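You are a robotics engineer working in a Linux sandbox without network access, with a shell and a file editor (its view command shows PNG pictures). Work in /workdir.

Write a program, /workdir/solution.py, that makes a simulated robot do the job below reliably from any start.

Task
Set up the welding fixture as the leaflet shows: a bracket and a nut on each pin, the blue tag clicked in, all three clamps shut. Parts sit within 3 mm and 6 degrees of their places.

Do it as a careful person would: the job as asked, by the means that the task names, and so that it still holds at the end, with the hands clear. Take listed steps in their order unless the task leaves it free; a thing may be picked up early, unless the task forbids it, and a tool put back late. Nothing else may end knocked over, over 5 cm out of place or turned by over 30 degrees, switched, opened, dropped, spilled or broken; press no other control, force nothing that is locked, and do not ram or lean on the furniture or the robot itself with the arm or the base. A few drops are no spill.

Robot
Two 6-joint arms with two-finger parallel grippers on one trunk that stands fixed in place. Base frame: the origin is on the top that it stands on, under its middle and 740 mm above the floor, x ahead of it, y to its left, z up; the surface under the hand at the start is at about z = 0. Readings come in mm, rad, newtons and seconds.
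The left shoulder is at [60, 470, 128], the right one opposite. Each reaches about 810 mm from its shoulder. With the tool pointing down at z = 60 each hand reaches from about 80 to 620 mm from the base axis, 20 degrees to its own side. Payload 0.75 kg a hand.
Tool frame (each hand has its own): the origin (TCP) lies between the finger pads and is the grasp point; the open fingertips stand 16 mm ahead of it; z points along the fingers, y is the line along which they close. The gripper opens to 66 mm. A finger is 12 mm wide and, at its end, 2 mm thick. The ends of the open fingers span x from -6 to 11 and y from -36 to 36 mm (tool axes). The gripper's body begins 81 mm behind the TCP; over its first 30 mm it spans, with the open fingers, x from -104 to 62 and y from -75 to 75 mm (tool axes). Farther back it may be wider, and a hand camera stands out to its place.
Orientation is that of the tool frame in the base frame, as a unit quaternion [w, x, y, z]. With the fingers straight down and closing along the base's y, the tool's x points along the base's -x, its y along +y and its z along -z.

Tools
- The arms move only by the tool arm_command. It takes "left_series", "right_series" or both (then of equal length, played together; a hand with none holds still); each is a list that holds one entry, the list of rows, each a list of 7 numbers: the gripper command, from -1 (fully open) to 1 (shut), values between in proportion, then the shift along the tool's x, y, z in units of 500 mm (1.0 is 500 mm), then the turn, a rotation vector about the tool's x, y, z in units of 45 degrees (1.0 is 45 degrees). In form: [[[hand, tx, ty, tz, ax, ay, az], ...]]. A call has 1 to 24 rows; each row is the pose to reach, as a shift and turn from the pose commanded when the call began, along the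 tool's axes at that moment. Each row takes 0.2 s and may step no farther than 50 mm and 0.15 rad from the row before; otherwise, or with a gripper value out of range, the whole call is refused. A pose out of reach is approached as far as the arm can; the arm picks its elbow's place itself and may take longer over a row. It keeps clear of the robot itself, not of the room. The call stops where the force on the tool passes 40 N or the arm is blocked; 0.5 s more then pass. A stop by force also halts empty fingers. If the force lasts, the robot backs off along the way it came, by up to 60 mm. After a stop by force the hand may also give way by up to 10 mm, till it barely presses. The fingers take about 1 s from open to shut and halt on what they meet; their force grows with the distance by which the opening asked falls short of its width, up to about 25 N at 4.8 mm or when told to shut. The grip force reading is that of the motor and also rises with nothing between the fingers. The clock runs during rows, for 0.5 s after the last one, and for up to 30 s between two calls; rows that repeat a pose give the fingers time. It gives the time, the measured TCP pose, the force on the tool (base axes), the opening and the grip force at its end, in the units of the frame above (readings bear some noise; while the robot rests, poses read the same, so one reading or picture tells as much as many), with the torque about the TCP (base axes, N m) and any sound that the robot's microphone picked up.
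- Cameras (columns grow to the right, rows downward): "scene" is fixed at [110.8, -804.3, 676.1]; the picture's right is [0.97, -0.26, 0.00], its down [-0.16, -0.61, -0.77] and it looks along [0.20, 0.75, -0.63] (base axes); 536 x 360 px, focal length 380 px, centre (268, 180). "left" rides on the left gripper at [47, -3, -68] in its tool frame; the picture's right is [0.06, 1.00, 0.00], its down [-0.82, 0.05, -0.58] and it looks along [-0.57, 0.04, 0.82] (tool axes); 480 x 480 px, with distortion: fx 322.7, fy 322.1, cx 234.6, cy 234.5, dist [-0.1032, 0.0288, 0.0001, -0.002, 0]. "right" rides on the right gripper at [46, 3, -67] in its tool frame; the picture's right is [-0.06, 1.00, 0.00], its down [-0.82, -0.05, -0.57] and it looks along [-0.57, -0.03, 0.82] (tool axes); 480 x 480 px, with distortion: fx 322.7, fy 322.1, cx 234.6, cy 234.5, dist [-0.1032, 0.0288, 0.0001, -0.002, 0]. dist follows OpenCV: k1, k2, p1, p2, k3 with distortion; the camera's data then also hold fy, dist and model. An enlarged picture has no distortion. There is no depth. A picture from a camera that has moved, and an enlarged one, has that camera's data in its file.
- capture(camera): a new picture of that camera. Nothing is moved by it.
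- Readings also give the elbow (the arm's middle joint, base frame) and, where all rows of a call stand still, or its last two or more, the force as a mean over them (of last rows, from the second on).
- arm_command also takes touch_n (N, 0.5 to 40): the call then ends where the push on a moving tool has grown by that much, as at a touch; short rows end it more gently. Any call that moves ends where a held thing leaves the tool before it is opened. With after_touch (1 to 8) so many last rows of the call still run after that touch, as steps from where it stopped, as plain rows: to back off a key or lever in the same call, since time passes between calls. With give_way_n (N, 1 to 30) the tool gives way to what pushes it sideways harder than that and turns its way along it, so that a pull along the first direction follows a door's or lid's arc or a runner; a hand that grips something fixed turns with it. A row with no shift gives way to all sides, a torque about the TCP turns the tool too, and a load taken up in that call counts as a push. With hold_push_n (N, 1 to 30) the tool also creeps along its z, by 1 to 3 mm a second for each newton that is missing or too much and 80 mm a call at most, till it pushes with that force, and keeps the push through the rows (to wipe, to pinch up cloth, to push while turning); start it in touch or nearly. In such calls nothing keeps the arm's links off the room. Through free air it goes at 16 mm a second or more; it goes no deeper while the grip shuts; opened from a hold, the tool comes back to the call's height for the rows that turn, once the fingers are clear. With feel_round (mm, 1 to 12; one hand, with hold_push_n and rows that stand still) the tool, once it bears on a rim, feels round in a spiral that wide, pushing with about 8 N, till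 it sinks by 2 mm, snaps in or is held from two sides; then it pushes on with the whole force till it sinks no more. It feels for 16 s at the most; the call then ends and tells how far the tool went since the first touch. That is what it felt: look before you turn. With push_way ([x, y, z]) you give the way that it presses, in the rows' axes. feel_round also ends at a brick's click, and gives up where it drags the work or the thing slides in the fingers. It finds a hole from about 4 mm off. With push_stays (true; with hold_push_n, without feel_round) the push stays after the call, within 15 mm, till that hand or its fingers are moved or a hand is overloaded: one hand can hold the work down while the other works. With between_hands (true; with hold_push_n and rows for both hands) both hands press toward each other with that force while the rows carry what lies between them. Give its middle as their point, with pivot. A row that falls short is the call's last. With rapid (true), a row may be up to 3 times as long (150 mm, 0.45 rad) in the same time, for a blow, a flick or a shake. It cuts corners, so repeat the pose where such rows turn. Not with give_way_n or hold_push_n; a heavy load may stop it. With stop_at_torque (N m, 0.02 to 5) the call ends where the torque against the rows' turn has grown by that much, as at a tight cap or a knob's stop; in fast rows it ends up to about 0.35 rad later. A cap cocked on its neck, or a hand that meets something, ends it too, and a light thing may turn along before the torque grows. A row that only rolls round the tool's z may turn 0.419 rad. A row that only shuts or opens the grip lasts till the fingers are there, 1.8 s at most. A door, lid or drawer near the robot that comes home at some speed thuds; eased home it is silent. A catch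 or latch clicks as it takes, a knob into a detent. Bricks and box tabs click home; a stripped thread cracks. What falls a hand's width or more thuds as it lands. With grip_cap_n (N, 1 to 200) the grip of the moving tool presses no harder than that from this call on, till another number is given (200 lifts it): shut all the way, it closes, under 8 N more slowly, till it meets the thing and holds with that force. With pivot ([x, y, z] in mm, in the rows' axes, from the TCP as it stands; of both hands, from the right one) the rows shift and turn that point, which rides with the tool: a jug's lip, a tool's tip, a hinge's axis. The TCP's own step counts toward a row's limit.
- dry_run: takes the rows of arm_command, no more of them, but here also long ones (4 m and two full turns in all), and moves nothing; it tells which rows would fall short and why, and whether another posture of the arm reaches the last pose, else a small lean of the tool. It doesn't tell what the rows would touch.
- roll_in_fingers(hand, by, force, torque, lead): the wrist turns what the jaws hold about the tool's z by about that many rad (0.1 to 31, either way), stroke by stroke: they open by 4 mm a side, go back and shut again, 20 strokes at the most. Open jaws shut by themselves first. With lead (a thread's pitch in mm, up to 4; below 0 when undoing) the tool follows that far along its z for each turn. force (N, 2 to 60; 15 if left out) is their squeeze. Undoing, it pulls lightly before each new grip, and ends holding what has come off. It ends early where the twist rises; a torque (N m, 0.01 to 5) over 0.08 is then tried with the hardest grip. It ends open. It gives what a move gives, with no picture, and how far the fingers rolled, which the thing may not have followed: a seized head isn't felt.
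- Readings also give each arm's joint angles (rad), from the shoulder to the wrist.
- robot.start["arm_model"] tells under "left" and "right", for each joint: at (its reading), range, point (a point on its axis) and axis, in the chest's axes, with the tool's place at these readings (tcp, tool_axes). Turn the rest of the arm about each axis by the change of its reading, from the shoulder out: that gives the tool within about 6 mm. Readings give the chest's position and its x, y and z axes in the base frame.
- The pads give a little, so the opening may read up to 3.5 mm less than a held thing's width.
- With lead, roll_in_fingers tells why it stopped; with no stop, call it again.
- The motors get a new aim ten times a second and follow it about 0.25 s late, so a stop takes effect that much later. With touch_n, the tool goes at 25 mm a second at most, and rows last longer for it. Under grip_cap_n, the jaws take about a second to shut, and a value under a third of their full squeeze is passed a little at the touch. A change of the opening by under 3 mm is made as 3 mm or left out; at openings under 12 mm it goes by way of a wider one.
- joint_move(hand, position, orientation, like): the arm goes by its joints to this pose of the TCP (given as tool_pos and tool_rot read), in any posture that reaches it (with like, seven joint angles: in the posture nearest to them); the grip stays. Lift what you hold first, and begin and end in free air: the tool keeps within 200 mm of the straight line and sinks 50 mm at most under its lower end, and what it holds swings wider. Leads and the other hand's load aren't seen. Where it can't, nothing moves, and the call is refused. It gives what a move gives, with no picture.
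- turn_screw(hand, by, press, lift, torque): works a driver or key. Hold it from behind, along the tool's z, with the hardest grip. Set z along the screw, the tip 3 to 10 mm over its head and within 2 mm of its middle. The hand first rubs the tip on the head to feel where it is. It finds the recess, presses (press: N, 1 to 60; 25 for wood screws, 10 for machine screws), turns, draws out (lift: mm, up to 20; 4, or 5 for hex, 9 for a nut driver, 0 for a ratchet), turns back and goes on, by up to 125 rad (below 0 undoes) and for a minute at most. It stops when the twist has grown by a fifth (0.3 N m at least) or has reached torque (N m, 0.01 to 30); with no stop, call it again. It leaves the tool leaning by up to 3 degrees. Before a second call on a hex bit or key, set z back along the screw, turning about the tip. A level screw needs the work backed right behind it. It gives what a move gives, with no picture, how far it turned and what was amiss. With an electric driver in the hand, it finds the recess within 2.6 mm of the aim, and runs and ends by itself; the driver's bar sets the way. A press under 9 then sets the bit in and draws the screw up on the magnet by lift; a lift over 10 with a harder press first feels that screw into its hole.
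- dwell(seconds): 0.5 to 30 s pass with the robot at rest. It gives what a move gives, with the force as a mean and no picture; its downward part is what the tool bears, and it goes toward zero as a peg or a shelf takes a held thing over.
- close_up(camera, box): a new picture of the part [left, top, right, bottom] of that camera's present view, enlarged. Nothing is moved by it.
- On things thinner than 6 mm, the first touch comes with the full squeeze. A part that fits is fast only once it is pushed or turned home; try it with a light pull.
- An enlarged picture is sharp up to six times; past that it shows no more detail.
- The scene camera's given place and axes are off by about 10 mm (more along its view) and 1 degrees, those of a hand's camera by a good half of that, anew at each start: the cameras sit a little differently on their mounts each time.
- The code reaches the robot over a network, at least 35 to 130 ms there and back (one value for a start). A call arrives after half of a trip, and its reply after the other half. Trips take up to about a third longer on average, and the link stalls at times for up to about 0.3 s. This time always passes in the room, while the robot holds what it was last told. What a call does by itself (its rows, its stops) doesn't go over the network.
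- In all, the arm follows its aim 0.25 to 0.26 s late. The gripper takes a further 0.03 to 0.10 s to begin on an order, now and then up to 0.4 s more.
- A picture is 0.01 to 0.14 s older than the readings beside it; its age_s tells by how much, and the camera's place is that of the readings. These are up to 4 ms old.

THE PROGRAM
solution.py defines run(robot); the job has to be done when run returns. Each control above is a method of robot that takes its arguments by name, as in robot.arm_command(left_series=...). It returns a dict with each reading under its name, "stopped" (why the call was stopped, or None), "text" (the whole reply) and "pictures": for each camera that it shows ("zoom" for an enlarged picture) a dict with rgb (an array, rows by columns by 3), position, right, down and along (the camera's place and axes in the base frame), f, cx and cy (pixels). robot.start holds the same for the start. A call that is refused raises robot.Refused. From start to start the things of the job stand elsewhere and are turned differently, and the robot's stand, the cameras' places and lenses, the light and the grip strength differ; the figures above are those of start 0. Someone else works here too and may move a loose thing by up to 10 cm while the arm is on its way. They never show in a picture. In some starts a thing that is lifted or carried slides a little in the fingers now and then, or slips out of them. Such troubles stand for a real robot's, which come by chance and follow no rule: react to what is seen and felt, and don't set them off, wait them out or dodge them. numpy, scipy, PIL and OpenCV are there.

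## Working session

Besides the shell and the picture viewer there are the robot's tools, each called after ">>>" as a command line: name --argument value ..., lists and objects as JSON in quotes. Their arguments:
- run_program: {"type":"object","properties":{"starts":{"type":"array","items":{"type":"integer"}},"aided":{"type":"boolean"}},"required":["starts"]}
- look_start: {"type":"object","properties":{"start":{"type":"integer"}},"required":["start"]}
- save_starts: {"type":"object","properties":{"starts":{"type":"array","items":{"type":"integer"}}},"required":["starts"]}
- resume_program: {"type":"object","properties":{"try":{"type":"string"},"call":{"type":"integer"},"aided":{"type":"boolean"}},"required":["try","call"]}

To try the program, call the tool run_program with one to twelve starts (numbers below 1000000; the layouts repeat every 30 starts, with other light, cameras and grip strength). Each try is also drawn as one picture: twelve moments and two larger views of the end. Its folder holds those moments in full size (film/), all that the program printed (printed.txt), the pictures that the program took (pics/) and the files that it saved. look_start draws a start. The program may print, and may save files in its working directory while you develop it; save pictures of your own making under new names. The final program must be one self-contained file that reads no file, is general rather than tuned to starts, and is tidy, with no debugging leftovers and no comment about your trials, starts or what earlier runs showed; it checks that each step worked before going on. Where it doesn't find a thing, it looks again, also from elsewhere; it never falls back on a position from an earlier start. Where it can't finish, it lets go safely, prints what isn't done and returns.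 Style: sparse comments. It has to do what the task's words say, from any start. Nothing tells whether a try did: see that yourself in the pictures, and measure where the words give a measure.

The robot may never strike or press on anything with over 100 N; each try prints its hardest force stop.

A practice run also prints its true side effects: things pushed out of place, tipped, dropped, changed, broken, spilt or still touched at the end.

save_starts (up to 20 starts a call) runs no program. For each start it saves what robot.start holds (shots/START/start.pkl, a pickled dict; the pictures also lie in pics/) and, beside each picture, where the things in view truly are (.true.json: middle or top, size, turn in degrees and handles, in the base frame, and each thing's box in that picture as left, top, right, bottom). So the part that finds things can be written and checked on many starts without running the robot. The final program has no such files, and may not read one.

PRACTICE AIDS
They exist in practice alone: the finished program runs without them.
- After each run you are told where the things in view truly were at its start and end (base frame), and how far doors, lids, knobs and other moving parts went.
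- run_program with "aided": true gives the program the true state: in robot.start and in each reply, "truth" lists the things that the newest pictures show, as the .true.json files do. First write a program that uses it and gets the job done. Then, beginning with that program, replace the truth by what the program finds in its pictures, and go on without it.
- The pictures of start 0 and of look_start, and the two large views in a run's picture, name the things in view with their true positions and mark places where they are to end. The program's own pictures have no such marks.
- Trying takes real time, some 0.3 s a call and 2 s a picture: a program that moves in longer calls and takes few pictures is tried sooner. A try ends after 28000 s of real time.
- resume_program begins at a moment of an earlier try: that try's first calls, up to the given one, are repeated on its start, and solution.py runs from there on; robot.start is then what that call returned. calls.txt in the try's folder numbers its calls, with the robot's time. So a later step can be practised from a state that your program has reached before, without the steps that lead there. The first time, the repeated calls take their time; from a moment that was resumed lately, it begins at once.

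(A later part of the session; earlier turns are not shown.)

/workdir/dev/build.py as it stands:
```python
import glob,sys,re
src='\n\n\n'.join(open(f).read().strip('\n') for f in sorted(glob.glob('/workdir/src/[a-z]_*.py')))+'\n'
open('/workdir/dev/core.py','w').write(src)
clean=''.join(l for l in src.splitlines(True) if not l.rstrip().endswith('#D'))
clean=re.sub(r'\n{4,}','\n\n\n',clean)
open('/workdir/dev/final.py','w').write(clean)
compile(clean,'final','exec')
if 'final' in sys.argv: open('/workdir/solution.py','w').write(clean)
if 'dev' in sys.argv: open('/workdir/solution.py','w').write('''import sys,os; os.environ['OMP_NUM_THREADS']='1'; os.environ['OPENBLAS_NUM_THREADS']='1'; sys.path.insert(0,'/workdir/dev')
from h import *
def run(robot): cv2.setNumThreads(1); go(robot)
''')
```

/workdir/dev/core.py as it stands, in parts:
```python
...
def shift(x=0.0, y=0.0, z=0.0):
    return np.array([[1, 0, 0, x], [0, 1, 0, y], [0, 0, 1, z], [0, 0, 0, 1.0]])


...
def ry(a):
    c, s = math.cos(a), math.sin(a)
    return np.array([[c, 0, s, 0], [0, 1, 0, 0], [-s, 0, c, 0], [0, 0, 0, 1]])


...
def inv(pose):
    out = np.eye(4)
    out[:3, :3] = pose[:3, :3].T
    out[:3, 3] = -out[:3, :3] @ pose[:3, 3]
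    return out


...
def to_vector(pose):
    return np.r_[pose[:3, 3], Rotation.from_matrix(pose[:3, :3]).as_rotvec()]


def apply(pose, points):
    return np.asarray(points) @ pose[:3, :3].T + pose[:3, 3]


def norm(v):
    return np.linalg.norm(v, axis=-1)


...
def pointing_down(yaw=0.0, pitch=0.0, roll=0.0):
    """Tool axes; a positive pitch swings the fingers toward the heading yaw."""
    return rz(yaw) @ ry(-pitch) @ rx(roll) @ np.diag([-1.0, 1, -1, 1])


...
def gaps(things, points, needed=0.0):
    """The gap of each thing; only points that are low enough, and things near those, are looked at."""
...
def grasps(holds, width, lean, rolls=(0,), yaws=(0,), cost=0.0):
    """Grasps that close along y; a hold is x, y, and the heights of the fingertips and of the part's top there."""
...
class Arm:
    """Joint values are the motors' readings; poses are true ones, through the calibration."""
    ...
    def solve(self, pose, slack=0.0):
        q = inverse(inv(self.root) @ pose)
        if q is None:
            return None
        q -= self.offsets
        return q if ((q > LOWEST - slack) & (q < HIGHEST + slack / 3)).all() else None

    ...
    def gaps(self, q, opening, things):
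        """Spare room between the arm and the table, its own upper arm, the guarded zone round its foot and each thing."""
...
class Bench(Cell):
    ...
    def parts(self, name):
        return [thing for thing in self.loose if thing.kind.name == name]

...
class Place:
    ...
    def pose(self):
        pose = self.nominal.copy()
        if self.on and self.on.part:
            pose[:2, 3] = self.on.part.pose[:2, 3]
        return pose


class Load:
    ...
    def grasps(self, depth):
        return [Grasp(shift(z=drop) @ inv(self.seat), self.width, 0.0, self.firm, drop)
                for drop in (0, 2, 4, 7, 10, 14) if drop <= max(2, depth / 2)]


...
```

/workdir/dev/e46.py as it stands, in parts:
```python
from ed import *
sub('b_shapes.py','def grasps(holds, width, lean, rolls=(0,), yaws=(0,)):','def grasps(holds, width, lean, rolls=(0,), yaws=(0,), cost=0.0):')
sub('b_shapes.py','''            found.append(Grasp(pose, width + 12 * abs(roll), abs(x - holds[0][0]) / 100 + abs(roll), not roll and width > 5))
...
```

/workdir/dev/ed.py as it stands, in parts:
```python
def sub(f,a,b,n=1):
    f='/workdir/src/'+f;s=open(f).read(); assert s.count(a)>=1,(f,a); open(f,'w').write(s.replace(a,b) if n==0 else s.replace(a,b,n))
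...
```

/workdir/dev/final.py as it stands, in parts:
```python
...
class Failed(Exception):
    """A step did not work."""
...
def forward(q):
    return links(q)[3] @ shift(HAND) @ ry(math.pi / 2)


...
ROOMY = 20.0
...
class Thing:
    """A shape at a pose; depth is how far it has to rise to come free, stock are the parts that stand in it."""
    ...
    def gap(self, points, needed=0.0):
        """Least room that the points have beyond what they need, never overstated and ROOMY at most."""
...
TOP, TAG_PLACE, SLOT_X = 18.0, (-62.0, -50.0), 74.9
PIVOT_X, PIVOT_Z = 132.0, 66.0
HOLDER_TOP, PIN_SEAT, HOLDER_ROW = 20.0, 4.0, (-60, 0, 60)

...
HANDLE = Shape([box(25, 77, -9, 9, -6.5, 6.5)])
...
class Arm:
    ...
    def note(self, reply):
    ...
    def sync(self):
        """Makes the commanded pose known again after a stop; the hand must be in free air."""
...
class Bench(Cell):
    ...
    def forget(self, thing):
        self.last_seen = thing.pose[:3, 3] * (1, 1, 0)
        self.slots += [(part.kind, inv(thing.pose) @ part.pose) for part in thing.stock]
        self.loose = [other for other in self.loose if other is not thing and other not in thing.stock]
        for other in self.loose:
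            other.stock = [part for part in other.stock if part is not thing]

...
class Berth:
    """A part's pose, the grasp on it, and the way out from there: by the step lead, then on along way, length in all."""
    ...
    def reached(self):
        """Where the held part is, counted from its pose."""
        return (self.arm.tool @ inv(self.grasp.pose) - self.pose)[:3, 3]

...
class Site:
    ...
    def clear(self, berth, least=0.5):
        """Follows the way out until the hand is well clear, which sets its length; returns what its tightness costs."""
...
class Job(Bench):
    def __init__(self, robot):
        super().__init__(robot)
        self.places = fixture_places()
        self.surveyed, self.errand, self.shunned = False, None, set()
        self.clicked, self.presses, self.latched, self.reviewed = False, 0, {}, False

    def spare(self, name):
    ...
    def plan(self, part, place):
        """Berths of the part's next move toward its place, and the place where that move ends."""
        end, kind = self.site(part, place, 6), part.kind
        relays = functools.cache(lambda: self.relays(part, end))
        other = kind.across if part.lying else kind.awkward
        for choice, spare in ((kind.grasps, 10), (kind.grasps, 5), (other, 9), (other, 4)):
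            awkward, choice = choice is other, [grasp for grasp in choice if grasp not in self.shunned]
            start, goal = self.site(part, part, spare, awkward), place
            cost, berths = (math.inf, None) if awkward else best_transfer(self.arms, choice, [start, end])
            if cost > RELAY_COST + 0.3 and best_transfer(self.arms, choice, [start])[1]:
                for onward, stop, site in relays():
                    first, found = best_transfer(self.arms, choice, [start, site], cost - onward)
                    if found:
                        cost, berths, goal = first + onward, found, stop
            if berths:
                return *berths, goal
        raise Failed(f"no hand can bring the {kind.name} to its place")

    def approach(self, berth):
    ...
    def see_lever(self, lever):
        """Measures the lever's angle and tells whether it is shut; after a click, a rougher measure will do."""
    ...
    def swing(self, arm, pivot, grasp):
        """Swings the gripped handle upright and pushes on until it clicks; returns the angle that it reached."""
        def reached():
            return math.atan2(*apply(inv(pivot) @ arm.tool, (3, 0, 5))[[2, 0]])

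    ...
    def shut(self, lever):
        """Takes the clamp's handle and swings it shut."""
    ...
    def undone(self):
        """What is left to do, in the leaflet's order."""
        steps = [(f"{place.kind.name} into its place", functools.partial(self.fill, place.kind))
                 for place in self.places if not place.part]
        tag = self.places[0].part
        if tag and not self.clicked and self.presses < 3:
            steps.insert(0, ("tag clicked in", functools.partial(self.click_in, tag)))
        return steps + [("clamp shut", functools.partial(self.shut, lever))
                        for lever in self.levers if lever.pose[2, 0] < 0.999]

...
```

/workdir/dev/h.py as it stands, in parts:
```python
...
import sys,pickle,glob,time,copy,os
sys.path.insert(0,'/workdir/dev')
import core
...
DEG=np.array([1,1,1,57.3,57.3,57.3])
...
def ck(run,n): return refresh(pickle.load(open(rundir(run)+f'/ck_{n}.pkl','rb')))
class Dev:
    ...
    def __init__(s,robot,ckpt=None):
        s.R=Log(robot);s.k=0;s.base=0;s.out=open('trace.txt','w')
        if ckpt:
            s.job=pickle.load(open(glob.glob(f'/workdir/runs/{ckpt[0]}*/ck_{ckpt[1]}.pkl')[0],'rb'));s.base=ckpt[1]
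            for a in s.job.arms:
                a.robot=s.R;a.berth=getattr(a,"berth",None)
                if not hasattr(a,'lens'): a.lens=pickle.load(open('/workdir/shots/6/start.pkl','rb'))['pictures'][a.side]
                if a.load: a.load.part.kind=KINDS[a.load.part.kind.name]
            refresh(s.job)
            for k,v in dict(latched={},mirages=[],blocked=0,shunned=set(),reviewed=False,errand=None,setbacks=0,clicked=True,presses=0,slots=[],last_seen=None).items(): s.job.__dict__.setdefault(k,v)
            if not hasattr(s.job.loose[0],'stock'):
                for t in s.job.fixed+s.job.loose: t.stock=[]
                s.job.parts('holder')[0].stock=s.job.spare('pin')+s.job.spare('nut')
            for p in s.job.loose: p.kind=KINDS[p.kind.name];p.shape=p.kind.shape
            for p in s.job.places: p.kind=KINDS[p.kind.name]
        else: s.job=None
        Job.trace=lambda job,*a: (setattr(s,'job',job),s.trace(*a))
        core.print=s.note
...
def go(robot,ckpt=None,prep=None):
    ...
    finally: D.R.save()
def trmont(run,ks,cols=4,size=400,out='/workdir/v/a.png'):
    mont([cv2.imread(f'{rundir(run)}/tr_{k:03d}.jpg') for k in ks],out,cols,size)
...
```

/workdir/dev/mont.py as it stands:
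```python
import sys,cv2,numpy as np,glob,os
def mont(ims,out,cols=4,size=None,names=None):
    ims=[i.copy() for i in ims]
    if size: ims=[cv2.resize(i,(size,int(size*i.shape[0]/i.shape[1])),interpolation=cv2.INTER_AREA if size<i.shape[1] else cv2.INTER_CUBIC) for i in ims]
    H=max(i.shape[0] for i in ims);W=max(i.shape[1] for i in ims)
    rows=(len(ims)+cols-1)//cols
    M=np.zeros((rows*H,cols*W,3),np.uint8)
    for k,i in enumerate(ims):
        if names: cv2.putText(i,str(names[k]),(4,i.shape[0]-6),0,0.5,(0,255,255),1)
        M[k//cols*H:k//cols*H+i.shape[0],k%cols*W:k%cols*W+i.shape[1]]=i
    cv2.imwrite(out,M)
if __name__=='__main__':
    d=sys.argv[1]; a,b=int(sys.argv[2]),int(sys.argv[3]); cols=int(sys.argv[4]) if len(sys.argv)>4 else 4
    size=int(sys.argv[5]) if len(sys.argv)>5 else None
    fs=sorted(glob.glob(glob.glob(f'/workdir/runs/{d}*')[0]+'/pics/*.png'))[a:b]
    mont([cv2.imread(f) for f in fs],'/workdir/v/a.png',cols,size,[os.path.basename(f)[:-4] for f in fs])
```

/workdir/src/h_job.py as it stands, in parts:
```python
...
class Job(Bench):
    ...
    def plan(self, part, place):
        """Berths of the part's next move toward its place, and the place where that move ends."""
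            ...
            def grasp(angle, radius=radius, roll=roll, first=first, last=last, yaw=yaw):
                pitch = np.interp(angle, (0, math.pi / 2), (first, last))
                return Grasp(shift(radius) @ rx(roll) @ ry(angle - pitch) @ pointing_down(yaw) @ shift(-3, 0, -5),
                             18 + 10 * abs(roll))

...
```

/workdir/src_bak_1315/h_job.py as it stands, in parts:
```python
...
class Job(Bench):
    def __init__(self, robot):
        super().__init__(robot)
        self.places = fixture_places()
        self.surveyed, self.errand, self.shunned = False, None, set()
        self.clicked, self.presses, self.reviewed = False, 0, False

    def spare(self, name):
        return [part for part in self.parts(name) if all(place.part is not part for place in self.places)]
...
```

```bash
cd /workdir/runs; awk '$1>95 && $1<135' 066_start1005/trace.txt | cut -c1-160; grep -v dry_run 067_start1005/calls.txt | awk '$1>98'; cd ../dev; cat > /tmp/k4.py <<'E'
import sys; sys.path.insert(0,'/workdir/dev')
from h import *
j=ck('066_start1005',105)
t=j.parts('tag')[0]
print('tag',t.pose[:3,3],'base',apply(inv(j.mast.pose),t.pose[:3,3]),'leaflet',to_vector(j.leaflet.pose)*DEG)
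ps=[p for p in sorted(glob.glob('/workdir/runs/067_start1005/pics/*.png'),key=lambda p:int(p.split('/')[-1].split('_')[0]))]
ims=[]
for p in ps[-12:]:
    im=cv2.imread(p); cv2.putText(im,p.split('/')[-1],(5,20),0,0.7,(0,255,255),2); ims.append(im)
mont(ims,'/workdir/v/a.png',4,400)
E
python3 /tmp/k4.py
```

```text
105 ckpt step
105 #1 search l ['electrode', 'block', 'bracket', 'holder']
105 #2 search r ['electrode', 'block', 'bracket']
108 #3 search l ['electrode', 'block', 'bracket']
112 #4 search r ['electrode', 'block', 'bracket']
116 #5 search r ['electrode', 'bracket']
120 #6 search l ['electrode']
123 #7 search l ['electrode']
128 #8 search r ['electrode']
131 #9 search r []
131 ckpt step
134 stock 0.42 0.75
134 ckpt step
134 move tag right False 1.72 9
99 196.3 s arm_command
100 197.3 s dwell
101 197.4 s capture
102 202.3 s arm_command
103 205.5 s arm_command
104 206.5 s dwell
105 206.6 s capture
106 212.5 s arm_command
107 213.8 s arm_command
108 214.9 s dwell
109 214.9 s capture
110 220.8 s arm_command
111 221.8 s dwell
112 221.9 s capture
113 228.0 s arm_command
114 230.8 s arm_command
115 231.8 s dwell
116 231.8 s capture
117 235.5 s arm_command
118 238.6 s arm_command
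119 239.7 s dwell
120 239.7 s capture
121 258.2 s arm_command
122 259.2 s dwell
123 259.3 s close_up
124 263.3 s arm_command
125 264.4 s dwell
126 264.4 s close_up
127 267.2 s dwell
128 268.4 s arm_command
129 272.2 s arm_command
130 277.1 s arm_command
131 278.4 s arm_command
132 279.4 s dwell
133 279.5 s capture
134 293.2 s dwell
135 294.2 s dwell
136 307.1 s dwell
137 308.2 s dwell
138 321.1 s dwell
139 322.2 s dwell
140 335.3 s dwell
141 336.3 s dwell
142 349.2 s dwell
143 362.7 s dwell
144 363.7 s dwell
145 377.8 s dwell
146 392.0 s dwell
147 397.4 s arm_command
148 399.4 s arm_commandTraceback (most recent call last):
  File "/tmp/k4.py", line 4, in <module>
    t=j.parts('tag')[0]
      ~~~~~~~~~~~~~~^^^
IndexError: list index out of range
```

View /workdir/v/a.png

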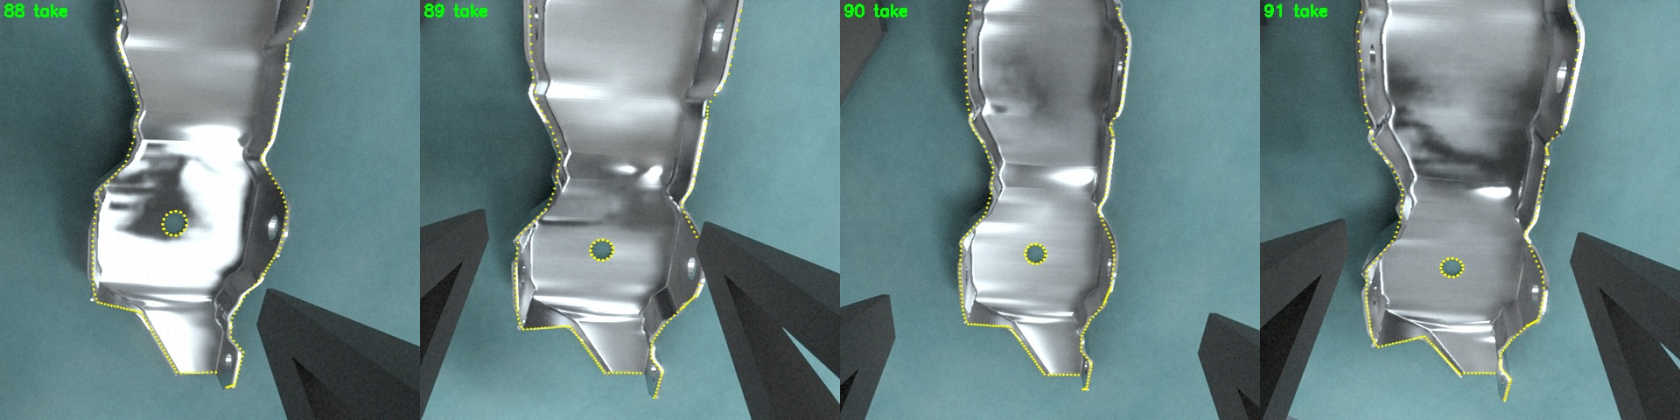

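```bash
cd /workdir/dev; sed -i "s/ck('066_start1005',105)/ck('066_start1005',134)/" /tmp/k4.py; python3 /tmp/k4.py; awk '$1>=134 && $1<160' ../runs/066_start1005/trace.txt | cut -c1-160
```

```text
tag [198.12 -63.7   -0.21] base [494.13 -66.76  -0.21] leaflet [242.   0.   0.   0.   0.   3.]
134 stock 0.42 0.75
134 ckpt step
134 move tag right False 1.72 9
138 #10 take tag r [-2.0 0.0 0.5 0.0 0.0 -0.0] 106 0.97 1.00 x3.9
141 #11 take tag r [0.0 -0.2 -0.3 -0.0 -0.0 0.0] 54 0.98 1.00 x3.0
142   land [-1.6 0.8 -0.4] [-10.0 -10.2 0.4]
143   land [-0.8 1.1 -0.3] [-9.3 -9.4 0.4]
144   grip tag [1.1 -0.9 -0.2 -0.1 0.1 0.1] 23.7
149 #12 load tag r [-1.0 0.1 -0.7 -0.1 -0.0 0.0] 96 0.94 1.00 x2.8
150   land [-0.2 0.1 -1.3] [0.1 1.7 3.5]
150   over [-0.1 -0.0 5.7]
150 ckpt over
151   down [0.0 0.7 0.4] [-0.8 5.8 15.7]
156 #13 take tag r [0.7 0.1 0.6 -0.0 0.0 0.0] 104 1.00 1.00 x3.1
156   proud 0.08982845442380903
156 ckpt step
156 move tag left True 0.04 0
```

View /workdir/v/a.png

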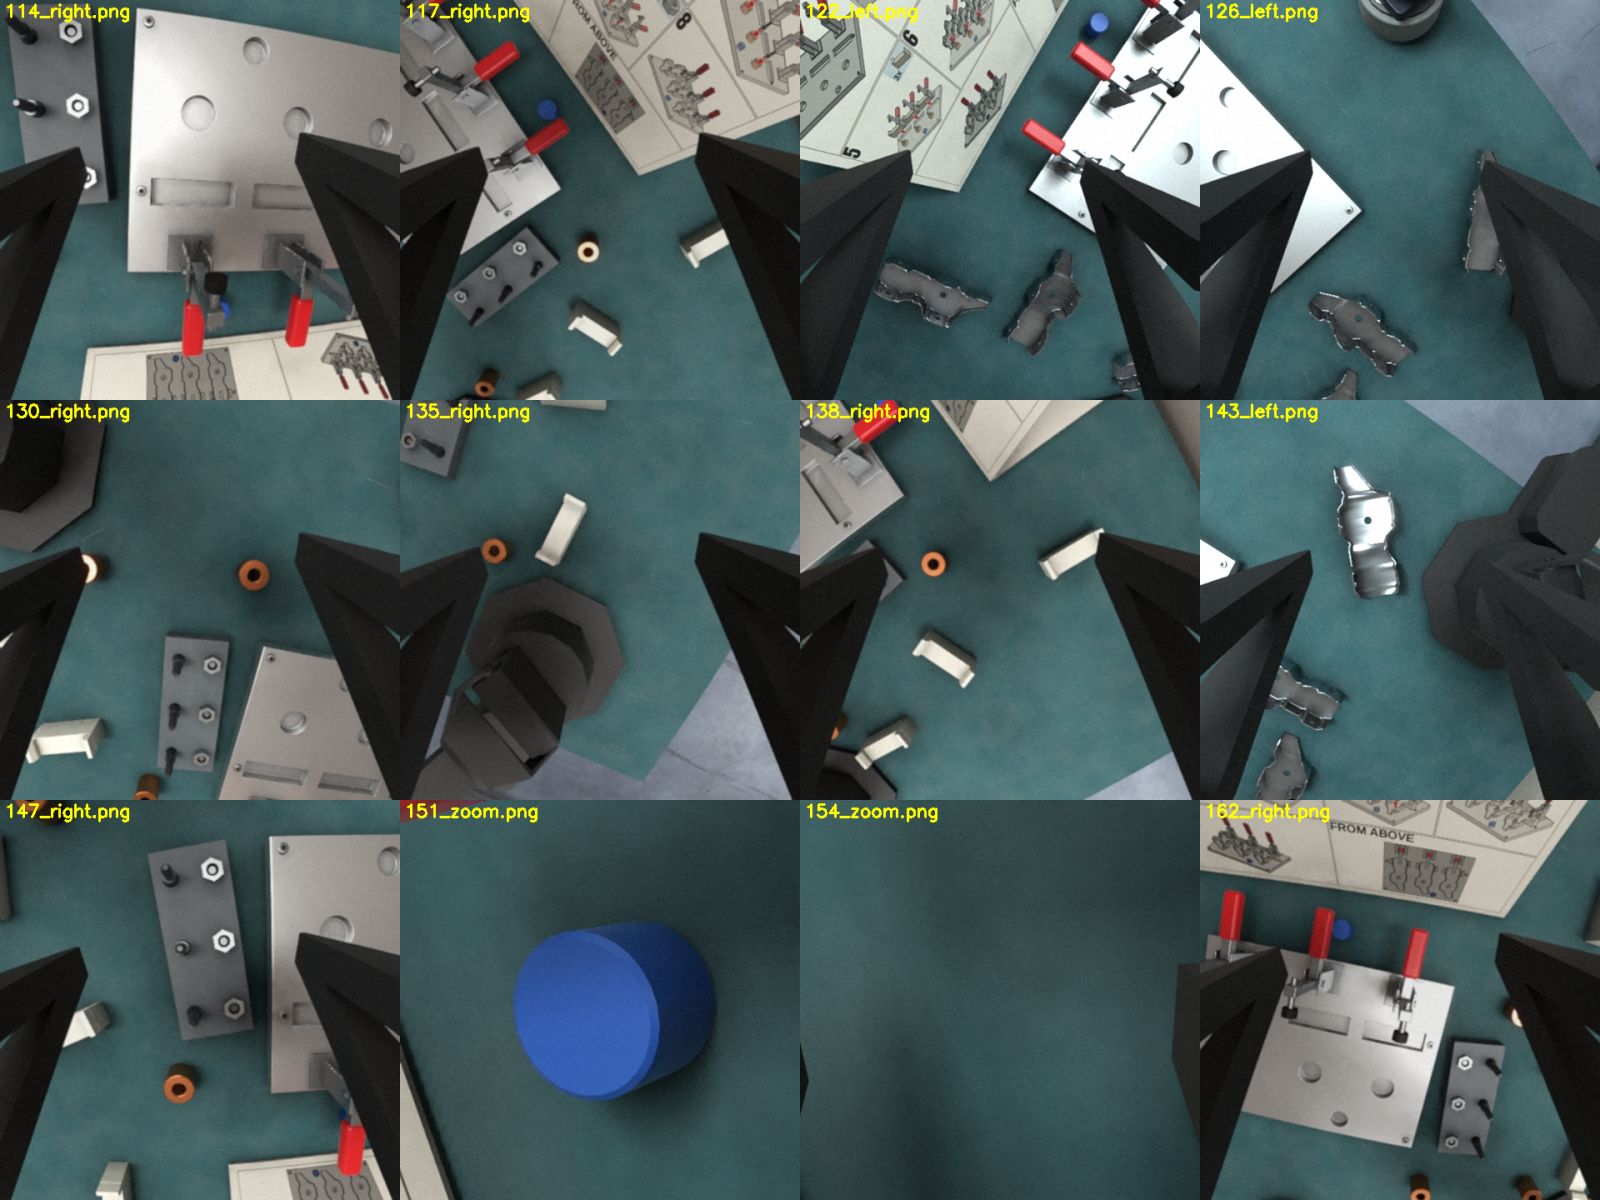

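```bash
cd /workdir/dev; cat > /tmp/k5.py <<'E'
import sys,os; os.environ['OMP_NUM_THREADS']='1'; os.environ['OPENBLAS_NUM_THREADS']='1'; sys.path.insert(0,'/workdir/dev')
from h import *
j=ck('066_start1005',134)
t=j.parts('tag')[0]
rng=np.random.default_rng(0)
for xy in eval(sys.argv[1]):
    t.pose=shift(*xy)
    things=[x for x in j.things(t) if norm(x.pose[:2,3]-xy)<400 or x is j.leaflet]
    res=[];t0=time.time()
    while time.time()-t0<25:
        arm=j.arms[rng.integers(2)]
        yaw,pitch,roll,low=rng.uniform((-math.pi,-1.1,-0.7,8),(math.pi,1.1,0.7,19))
        g=grasps([(0,0,low,25)],24,0,[roll])[0]
        depth=(25-low)/2
        pose=shift(0,0,low+depth*math.cos(pitch)+5*abs(math.sin(pitch)))@pointing_down(yaw,pitch,roll)@shift(-3,0,depth-16)
        q=arm.solve(t.pose@pose)
        if q is None: continue
        r=arm.gaps(q,g.width+4,things)
        res.append((min(r.min(),arm.gaps(q,24,things).min()),arm.side,yaw,pitch,roll,low,int(r.argmin())))
    res.sort(reverse=True)
    print(xy,len(res),sum(r[0]>0.5 for r in res))
    for r in res[:8]: print('   %.1f %s yaw %.2f pitch %.2f roll %.2f low %.0f thing %d'%r)
E
(python3 /tmp/k5.py '[(194,-9),(194,0)]' > /tmp/o1 & python3 /tmp/k5.py '[(175,0),(215,0)]' > /tmp/o2; wait); cat /tmp/o1 /tmp/o2
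```

```text
(194, -9) 9915 2
   0.9 right yaw -1.62 pitch -0.52 roll -0.14 low 15 thing 6
   0.6 right yaw -1.53 pitch -0.52 roll -0.15 low 14 thing 6
   0.5 right yaw -1.68 pitch -0.51 roll -0.21 low 16 thing 6
   0.3 right yaw -1.66 pitch -0.57 roll -0.00 low 16 thing 6
   0.2 right yaw -1.71 pitch -0.56 roll -0.32 low 18 thing 4
   0.1 right yaw -1.49 pitch -0.53 roll 0.01 low 10 thing 5
   -0.1 right yaw -1.58 pitch -0.51 roll 0.02 low 11 thing 6
   -0.4 right yaw -1.53 pitch -0.50 roll 0.02 low 12 thing 6
(194, 0) 10094 0
   -0.5 right yaw 1.81 pitch 0.78 roll 0.08 low 18 thing 8
   -1.5 right yaw 1.76 pitch 0.73 roll 0.10 low 9 thing 5
   -1.5 right yaw 1.71 pitch 0.71 roll 0.13 low 19 thing 5
   -2.2 left yaw 1.36 pitch -0.62 roll 0.07 low 13 thing 7
   -2.9 left yaw -1.82 pitch 0.78 roll -0.01 low 14 thing 10
   -3.1 right yaw -1.45 pitch -0.60 roll -0.13 low 11 thing 6
   -3.2 right yaw -1.30 pitch -0.62 roll -0.02 low 13 thing 5
   -3.3 right yaw -1.54 pitch -0.62 roll -0.24 low 15 thing 4
(175, 0) 10218 0
   -2.7 right yaw -0.02 pitch 0.97 roll 0.02 low 13 thing 3
   -2.8 left yaw -0.07 pitch 0.95 roll 0.05 low 17 thing 6
   -2.8 left yaw -3.06 pitch -0.46 roll 0.06 low 9 thing 9
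   -2.8 right yaw -0.02 pitch 0.53 roll 0.01 low 15 thing 6
   -2.9 left yaw 1.63 pitch -0.63 roll 0.22 low 11 thing 6
   -3.1 left yaw 0.01 pitch 0.95 roll 0.00 low 10 thing 3
   -3.1 right yaw 0.01 pitch 0.46 roll -0.01 low 10 thing 6
   -3.3 right yaw -1.72 pitch -0.64 roll -0.29 low 16 thing 5
(215, 0) 9974 0
   -0.9 right yaw 2.02 pitch 0.56 roll -0.25 low 18 thing 6
   -0.9 right yaw -1.09 pitch -0.45 roll 0.31 low 13 thing 8
   -1.0 right yaw 1.87 pitch 0.63 roll -0.07 low 19 thing 6
   -1.1 right yaw 2.17 pitch 0.44 roll -0.35 low 12 thing 5
   -1.1 right yaw 1.96 pitch 0.63 roll -0.20 low 10 thing 5
   -1.2 left yaw 1.20 pitch -0.54 roll -0.21 low 15 thing 7
   -1.4 right yaw 2.01 pitch 0.65 roll -0.12 low 15 thing 5
   -1.6 right yaw 2.19 pitch 0.44 roll -0.27 low 17 thing 5
```

```bash
cd /workdir/dev; cat > /tmp/k6.py <<'E'
import sys,os; os.environ['OMP_NUM_THREADS']='1'; os.environ['OPENBLAS_NUM_THREADS']='1'; sys.path.insert(0,'/workdir/dev')
from h import *
Arm.allows=lambda s,p:True
j=ck('066_start1005',134)
t=j.parts('tag')[0]
for ang in eval(sys.argv[1]):
  for xy in [(194,-9),(194,0),(172,0),(215,0),(194,100),(194,-100)]:
    t.pose=shift(*xy)
    for l in j.levers: l.pose=shift(*l.pose[:3,3])@ry(-ang*(abs(l.pose[1,3]-xy[1])<50))
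    t0=time.time()
    try:
        pick,put,goal=j.plan(t,j.places[0]);r=f'{pick.arm.side} {pick.cost:.2f} firm {pick.grasp.firm} direct {goal is j.places[0]}'
    except Failed as e: r='--'
    print(ang,xy,r,round(time.time()-t0),flush=True)
E
(python3 /tmp/k6.py '[0.9,1.1]' > /tmp/o1 & python3 /tmp/k6.py '[1.3]' > /tmp/o2; wait); cat /tmp/o1 /tmp/o2; grep -h "swing" ../runs/066_start1005/trace.txt | cut -c1-150 | head -20; grep -n "def plan_swing" ../src/h_job.py
```

```text
0.9 (194, -9) right 1.55 firm False direct False 15
0.9 (194, 0) right 2.98 firm True direct False 11
0.9 (172, 0) -- 13
0.9 (215, 0) right 0.85 firm True direct True 0
0.9 (194, 100) left 0.95 firm True direct True 0
0.9 (194, -100) right 0.99 firm True direct True 1
1.1 (194, -9) right 0.92 firm True direct True 0
1.1 (194, 0) right 1.51 firm True direct True 1
1.1 (172, 0) -- 13
1.1 (215, 0) right 0.85 firm True direct True 1
1.1 (194, 100) left 0.76 firm True direct True 1
1.1 (194, -100) right 0.58 firm True direct True 1
1.3 (194, -9) right 0.58 firm True direct True 0
1.3 (194, 0) right 1.51 firm True direct True 2
1.3 (172, 0) right 3.52 firm False direct False 13
1.3 (215, 0) right 0.80 firm True direct True 1
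1.3 (194, 100) left 0.24 firm True direct True 0
1.3 (194, -100) right 0.23 firm True direct True 1
914   swing 9 6.1 [-7.3 -7.4 -7.0] 18.6 [] None
915   swing 19 13.8 [-0.3 -0.1 -7.2] 18.6 [] None
916   swing 28 24.1 [4.3 4.4 -7.0] 18.6 [] None
917   swing 38 33.7 [4.4 3.7 -6.7] 18.9 [] None
918   swing 48 44.1 [1.7 1.4 -6.7] 18.9 [] None
919   swing 58 54.6 [1.8 1.3 -7.0] 18.9 [] None
920   swing 67 62.5 [4.3 3.6 -5.7] 18.9 [] None
921   swing 71 67.7 [2.9 2.3 -7.1] 18.6 [] None
922   swing 74 70.4 [4.0 3.0 -6.2] 18.6 [] None
923   swing 78 73.8 [7.9 6.8 -3.8] 18.6 [] None
924   swing 81 77.3 [3.3 3.8 -5.4] 18.6 [] None
925   swing 84 80.8 [9.2 9.2 -1.6] 18.6 [] None
926   swing 88 83.0 [10.6 9.9 -6.4] 18.4 ['heard: click'] None
939   swing 10 1.9 [8.3 8.4 -7.8] 20.0 [] None
940   swing 19 8.3 [9.8 10.5 -10.5] 20.0 [] None
941   swing 29 24.5 [5.9 7.1 -7.0] 19.8 [] None
942   swing 39 33.6 [6.5 8.4 -6.2] 19.8 [] None
943   swing 49 43.5 [4.2 4.3 -6.7] 19.8 [] None
944   swing 58 53.2 [11.3 13.2 -4.0] 20.0 [] None
945   swing 68 64.9 [11.0 13.9 -4.1] 20.0 [] None
345:    def plan_swing(self, lever, start):
```

```bash
cd /workdir; sed -n 322,462p src/h_job.py
```

```text
        raise Failed(f"there is no place to set the {load.part.kind.name} down")

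    def fill(self, kind):
        """Moves a part of the kind to an empty place, or to a stopover on the way there."""
        empty = [place for place in self.places if place.kind is kind and not place.part]
        holding = next((arm for arm in self.arms if arm.load), None)
        if self.errand is None or self.errand[0] not in self.loose:
            pairs = zip(sorted(self.spare(kind.name), key=lambda part: part.pose[1, 3]), empty)
            self.errand = max(pairs, key=lambda pair: apart(pair[0].pose, pair[1].pose))
        part, place = self.errand
        if holding:
            put, goal = self.carry_on(holding, place)
        else:
            pick, put, goal = self.plan(part, place)
            print("move", kind.name, pick.arm.side, goal is place, round(pick.cost + put.cost, 2), round(math.degrees(math.acos(-pick.grasp.pose[2, 2]))))  #D
            self.take(part, pick)
        put.arm.heard.clear()
        self.put(put, goal)
        self.setbacks = 0
        if goal is place:
            place.part, self.errand = part, None
            self.clicked |= kind.name == "tag" and any("snap" in sound for sound in put.arm.heard)

    def plan_swing(self, lever, start):
        """The arm, its pose for each angle of the lever, and the berths before and after."""
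        pivot, others, options = shift(*lever.pose[:3, 3]), self.things(lever), []
        angles = np.linspace(start, math.pi / 2 + 0.15, 8)
        for arm, radius, roll, first, last, yaw in itertools.product(
                self.arms, (62, 52), ROLLS, (0, 0.2, -0.2, 0.35), (0, 0.1, 0.2, 0.3, 0.4), (0, math.pi)):
            def grasp(angle, radius=radius, roll=roll, first=first, last=last, yaw=yaw):
                pitch = np.interp(angle, (0, math.pi / 2), (first, last))
                return Grasp(shift(radius) @ rx(roll) @ ry(angle - pitch) @ pointing_down(yaw) @ shift(-3, 0, -5),
                             18 + 10 * abs(roll))

            path = [arm.solve(pivot @ ry(-angle) @ grasp(angle).pose) for angle in angles]
            if all(q is not None for q in path) and abs(np.diff(path, axis=0)).max() < 0.6:
                cost = 3 * roll ** 2 + first ** 2 + last ** 2 + max(map(reach_cost, path)) + (62 - radius) / 100
                # A nearly straight elbow that has to bend reads its own friction as a great force.
                elbow = np.array(path)[:, 2]
                cost += 8 * np.maximum(0, np.diff(elbow) + 0.004) @ np.maximum(0, 1.25 - elbow[1:])
                options.append((cost + self.chance.uniform(0, 0.15 * self.setbacks), arm, grasp, path))
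        best = (math.inf,)
        for cost, arm, grasp, path in sorted(options, key=lambda option: option[0]):
            if cost < best[0]:
                room = min(arm.gaps(q, grasp(angle).width, others + [Thing(LEVER_ARM, pivot @ ry(-angle))]).min()
                           for q, angle in zip(path, angles))
                ends = [(pivot @ ry(-angle), grasp(angle)) for angle in (start, math.pi / 2) if room > 1]
                berths = [Site(others + [Thing(LEVER, pose)], pose, 0, 12).berth(arm, hold) for pose, hold in ends]
                if berths and all(berths):
                    cost += max(0, 1 - room / 8) ** 2 + sum(berth.cost for berth in berths) / 4
                    best = min(best, (cost, grasp, *berths), key=lambda option: option[0])
        if len(best) == 1:
            raise Failed("no hand reaches a clamp")
        return best[1:]

    def lever_angle(self, lever, view):
        """The angle at which the view shows the lever's red handle, if it shows it."""
        pivot, angles = shift(*lever.pose[:3, 3]), np.radians(np.arange(-10, 101, 2))
        others = [Thing(HANDLE, other.pose) for other in self.levers if other is not lever]
        shares = view.overlaps(HANDLE, [pivot @ ry(-angle) for angle in angles], "red", others)
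        print("  lever", np.degrees(angles[shares > shares.max() - 0.05].mean()), shares.max())  #D
        return angles[shares > shares.max() - 0.05].mean() if shares.max() > 0.3 else None

    def see_lever(self, lever):
        """Measures the lever's angle and tells whether it is shut; after a click, a rougher measure will do."""
        pivot, least = shift(*lever.pose[:3, 3]), 1.3 if self.latched.get(lever) else 1.48
        for side in (math.pi / 2, -math.pi / 2, None):
            view = self.view_of(apply(pivot, (20, 0, 50)), 220, side, [lever])
            angle = view and self.lever_angle(lever, view)
            if angle is not None:
                self.trace("lever", view, lever, Fit(pivot @ ry(-angle)))  #D
                lever.pose = pivot @ ry(-(math.pi / 2 if angle > least else angle if angle > 0.08 else 0))
                return angle > least
        raise Failed("a clamp's handle is not seen")

    def swing(self, arm, pivot, grasp):
        """Swings the gripped handle upright and pushes on until it clicks; returns the angle that it reached."""
        def reached():
            return math.atan2(*apply(inv(pivot) @ arm.tool, (3, 0, 5))[[2, 0]])

        def tool(angle):
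            upright = min(angle, math.pi / 2)
            return shift(60 * (upright - angle)) @ pivot @ ry(-upright) @ grasp(upright).pose

        aim, stops = reached(), 0
        arm.heard.clear()
        while aim < 2 and stops < 6 and not (arm.heard and aim > 1.2):
            step = 0.17 if aim < 1.15 else 0.06
            stop = arm.follow(arm.line([tool(aim + step / 2), tool(aim + step)], 8))
            aim += step
            print("  swing", round(np.degrees(aim)), round(np.degrees(reached()), 1), arm.force, arm.width, arm.heard, stop and stop[:50])  #D
            if stop:
                aim, stops = reached(), stops + (3 if aim > 1.2 else 1)
        arm.follow(arm.line([tool(min(aim, reached()) + 0.03)], 4))
        return reached()

    def shut(self, lever):
        """Takes the clamp's handle and swings it shut."""
        if self.setbacks and self.see_lever(lever):
            return
        pivot, start = shift(*lever.pose[:3, 3]), math.atan2(lever.pose[2, 0], lever.pose[0, 0])
        grasp, before, after = self.plan_swing(lever, start)
        arm = before.arm
        print("shut", arm.side, before.grasp.pose[:3, 2], before.cost, after.cost)  #D
        arm.opening = before.opening
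        self.approach(before)
        arm.learn(0.7)
        arm.slide(before.tool(max(20, before.bend)))
        arm.learn(0.7)
        if not arm.land(before.tool(7), before.tool(), 2):
            raise Failed("the fingers did not get round a clamp's handle")
        arm.grip(0)
        print("  grip", arm.width)  #D
        if not 13 < arm.width < 25:
            raise Failed("a clamp's handle is not in the fingers")
        self.trace("over", before)  #D
        angle = self.swing(arm, pivot, grasp)
        self.latched[lever] = any("click" in sound for sound in arm.heard)
        if angle < 1.3:
            after = Berth(arm, pivot @ ry(-angle), grasp(angle), 12, UP, -arm.tool[:3, 2])
            after.length = 30
        arm.berth, lever.pose = after, after.pose @ ry(0.1)
        arm.grip(after.opening)
        arm.slide(after.tool(), step=4, hold=1)
        after.leave()
        if not self.see_lever(lever):
            raise Failed("a clamp is not shut")
        self.setbacks = 0

    def review(self):
        """A last look over the fixture, and a closer one at any clamp that seems to have come open."""
        self.reviewed = True
        view = self.view_of(np.array([45, 0, 50]), 330)
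        for lever in self.levers if view else ():
            angle = self.lever_angle(lever, view)
            self.trace("lever", view, lever, Fit(lever.pose))  #D
            if angle is not None and angle < 1.2:
                self.see_lever(lever)

    def set_down(self, arm):
        """Lowers whatever the fingers hold onto a free spot until it touches, and lets go."""
```

```bash
cd /workdir/dev; cp ../solution.py ../final_067.py; cp -r ../src ../src_bak_1850; python3 - <<'E'
from ed import *
J='h_job.py'
sub(J,'''        self.clicked, self.presses, self.latched, self.reviewed = False, 0, {}, False
''','''        self.clicked, self.presses, self.reviewed = False, 0, False
        self.latched, self.lifted = {}, {}
''')
sub(J,'''        """Berths of the part's next move toward its place, and the place where that move ends."""
''','''        """Berths of the part's next move toward its place and the place where that move ends, if there is one."""
''')
sub(J,'''                return *berths, goal
        raise Failed(f"no hand can bring the {kind.name} to its place")
''','''                return *berths, goal
        return None
''')
sub(J,'''            pick, put, goal = self.plan(part, place)
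''','''            move = self.plan(part, place)
            if move is None:
                self.uncover(part)
                return
            pick, put, goal = move
''')
sub(J,'''    def plan_swing(self, lever, start):
        """The arm, its pose for each angle of the lever, and the berths before and after."""
        pivot, others, options = shift(*lever.pose[:3, 3]), self.things(lever), []
        angles = np.linspace(start, math.pi / 2 + 0.15, 8)
''','''    def overhangs(self, lever, part):
        return part in self.loose and Thing(HANDLE, shift(*lever.pose[:2, 3])).gap(part.corners * (1, 1, 0)) < ROOMY

    def uncover(self, part):
        """Lifts an open handle off a part that no hand can reach under it, well short of shutting the clamp."""
        for lever in self.levers:
            if self.overhangs(lever, part) and lever.pose[2, 0] < 0.7:
                self.lifted[lever] = part
                self.turn_lever(lever, LIFTED)
                return
        raise Failed(f"no hand can bring the {part.kind.name} to its place")

    def lay_back(self, lever):
        self.turn_lever(lever, 0)
        del self.lifted[lever]

    def plan_swing(self, lever, end):
        """The grasp for each angle of the lever, and the berths before and after."""
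        pivot, others, options = shift(*lever.pose[:3, 3]), self.things(lever), []
        start = math.atan2(lever.pose[2, 0], lever.pose[0, 0])
        angles = np.linspace(start, end + 0.15 * (end == SHUT), 8)
''')
sub(J,'''                pitch = np.interp(angle, (0, math.pi / 2), (first, last))
''','''                pitch = np.interp(angle, (0, SHUT), (first, last))
''')
sub(J,'''for angle in (start, math.pi / 2) if room > 1]''','''for angle in (start, end) if room > 1]''')
sub(J,'''        """Measures the lever's angle and tells whether it is shut; after a click, a rougher measure will do."""
''','''        """Measures the lever's angle; after a click, a rougher measure will do to call it shut."""
''')
sub(J,'''                lever.pose = pivot @ ry(-(math.pi / 2 if angle > least else angle if angle > 0.08 else 0))
                return angle > least
''','''                angle = SHUT if angle > least else angle if angle > 0.08 else 0
                lever.pose = pivot @ ry(-angle)
                return angle
''')
sub(J,'''    def swing(self, arm, pivot, grasp):
        """Swings the gripped handle upright and pushes on until it clicks; returns the angle that it reached."""
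''','''    def swing(self, arm, pivot, grasp, end):
        """Swings the gripped handle, and if it is to shut pushes on until it clicks; returns the angle that it reached."""
''')
sub(J,'''            upright = min(angle, math.pi / 2)
''','''            upright = min(angle, SHUT)
''')
sub(J,'''        aim, stops = reached(), 0
        arm.heard.clear()
        while aim < 2 and stops < 6 and not (arm.heard and aim > 1.2):
            step = 0.17 if aim < 1.15 else 0.06
''','''        aim, last, stops = reached(), end + (0.45 if end == SHUT else 0.05 if end else -0.05), 0
        arm.heard.clear()
        while abs(last - aim) > 0.01 and stops < 6 and not (arm.heard and aim > 1.2):
            step = np.clip(last - aim, -0.17, 0.17 if aim < 1.15 else 0.06)
''')
sub(J,'''    def shut(self, lever):
        """Takes the clamp's handle and swings it shut."""
        if self.setbacks and self.see_lever(lever):
            return
        pivot, start = shift(*lever.pose[:3, 3]), math.atan2(lever.pose[2, 0], lever.pose[0, 0])
        grasp, before, after = self.plan_swing(lever, start)
        arm = before.arm
''','''    def turn_lever(self, lever, end):
        """Takes the clamp's handle and swings it to the end angle."""
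        pivot, slack = shift(*lever.pose[:3, 3]), 0.01 if end == SHUT else 0.25
        if self.setbacks and abs(self.see_lever(lever) - end) < slack:
            return
        grasp, before, after = self.plan_swing(lever, end)
        arm = before.arm
''')
sub(J,'''        angle = self.swing(arm, pivot, grasp)
''','''        angle = self.swing(arm, pivot, grasp, end)
''')
sub(J,'''        if angle < 1.3:
            after = Berth(''','''        if abs(angle - end) > 0.27:
            after = Berth(''')
sub(J,'''        if not self.see_lever(lever):
            raise Failed("a clamp is not shut")
        self.setbacks = 0
''','''        if abs(self.see_lever(lever) - end) > slack:
            raise Failed("a clamp's handle has not gone all the way")
        if end == SHUT:
            self.setbacks = 0
''')
sub(J,'''        return steps + [("clamp shut", functools.partial(self.shut, lever))
''','''        if not any(arm.load for arm in self.arms):
            steps[:0] = [("handle laid back", functools.partial(self.lay_back, lever))
                         for lever, part in self.lifted.items() if not self.overhangs(lever, part)]
        return steps + [("clamp shut", functools.partial(self.turn_lever, lever, SHUT))
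''')
sub('b_shapes.py','''PIVOT_X, PIVOT_Z = 132.0, 66.0
''','''PIVOT_X, PIVOT_Z, LIFTED, SHUT = 132.0, 66.0, 1.12, math.pi / 2
''')
E
sed -i 's/dict(latched={},/dict(lifted={},latched={},/' h.py
python3 build.py; python3 names.py final.py; grep -n "self.shut\|\.plan(" final.py
cat > ../solution.py <<'E'
import sys,os; os.environ['OMP_NUM_THREADS']='1'; os.environ['OPENBLAS_NUM_THREADS']='1'; sys.path.insert(0,'/workdir/dev')
from h import *
def run(robot):
    cv2.setNumThreads(1)
    def prep(j):
        for a in j.arms:
            a.note(a.robot.dwell(seconds=0.5));a.aim=a.q;a.command=a.shoulder@forward(a.q);a.synced=False;a.opening=a.width;a.bias*=0
        j.active=j.arms[0]
        for a in j.arms: a.sync()
        j.forget(j.parts('tag')[0]);j.setbacks=1
    go(robot,('066_start1005',134),prep)
E
```

```text
unused globals ['__doc__', 'run']
attrs never read []
attrs never set []
long lines [] lines 2088
1823:            move = self.plan(part, place)
```

>>> resume_program --try "067_start1005" --call 133

```text
start 1005: the program ran to its end; ended at 1295 s after 821 calls; force stops 0; side effects: none; picture: runs/068_start1005/film.png
truly, at the start (base frame, mm): copper electrode middle [137.0, -191.0, 15.0], turned 147.0 degrees; black locating pin middle [243.0, -247.0, 31.0], turned -83.0 degrees; white rest block middle [223.0, -422.0, 21.0], turned -1.0 degrees; bracket blank middle [90.0, 280.0, 17.0], turned -139.0 degrees; copper electrode middle [435.0, -251.0, 15.0], turned 12.0 degrees; black locating pin middle [302.0, -240.0, 31.0], turned -83.0 degrees; white rest block middle [585.0, -334.0, 21.0], turned -2.0 degrees; bracket blank middle [327.0, 290.0, 17.0], turned -88.0 degrees; weld nut middle [298.0, -204.0, 24.0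], turned -83.0 degrees; copper electrode middle [165.0, -359.0, 15.0], turned 32.0 degrees; black locating pin middle [362.0, -232.0, 31.0], turned -83.0 degrees; white rest block middle [376.0, -360.0, 21.0], turned -69.0 degrees; bracket blank middle [480.0, 365.0, 17.0], turned -173.0 degrees; weld nut middle [358.0, -197.0, 24.0], turned -83.0 degrees; pin and nut holder middle [300.0, -222.0, 13.0], turned -83.0 degrees; right red clamp middle [454.0, -100.0, 79.0], turned to 90.0 degrees (shut 0.0, open 90.0)
truly, at the end (base frame, mm): black locating pin middle [295.0, -100.0, 35.0], turned -75.0 degrees; white rest block middle [370.0, -101.0, 29.0], turned -90.0 degrees; bracket blank middle [309.0, -101.0, 55.0], turned 179.0 degrees; weld nut middle [296.0, -100.0, 45.0], turned -90.0 degrees; black locating pin middle [295.0, 1.0, 35.0], turned -60.0 degrees; white rest block middle [370.0, 100.0, 29.0], turned 90.0 degrees; bracket blank middle [310.0, 1.0, 55.0], turned 179.0 degrees; weld nut middle [295.0, 1.0, 45.0], turned -90.0 degrees; black locating pin middle [295.0, 100.0, 35.0], turned -45.0 degrees; white rest block middle [370.0, 0.0, 29.0], turned -90.0 degrees; bracket blank middle [310.0, 100.0, 55.0], turned 180.0 degrees; weld nut middle [296.0, 100.0, 45.0], turned -30.0 degrees; blue data tag middle [233.0, -50.0, 21.0], turned 14.0 degrees; pin and nut holder middle [300.0, -223.0, 13.0], turned -83.0 degrees; right red clamp middle [414.0, -100.0, 93.0], turned to 0.0 degrees (shut 0.0, open 90.0); left red clamp middle [414.0, 100.0, 93.0], turned to -0.0 degrees (shut 0.0, open 90.0)
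truly, parts that move: right red clamp turns from 0 (shut) to 90 (open) degrees: 90 at the start, 0 to 90 on the way, 0 at the end; left red clamp turns from 0 (shut) to 90 (open) degrees: 90 at the start, 0 to 90 on the way, -0 at the end; middle red clamp turns from 0 (shut) to 90 (open) degrees: 90 at the start, -0 to 90 on the way, -0 at the end
[]
```

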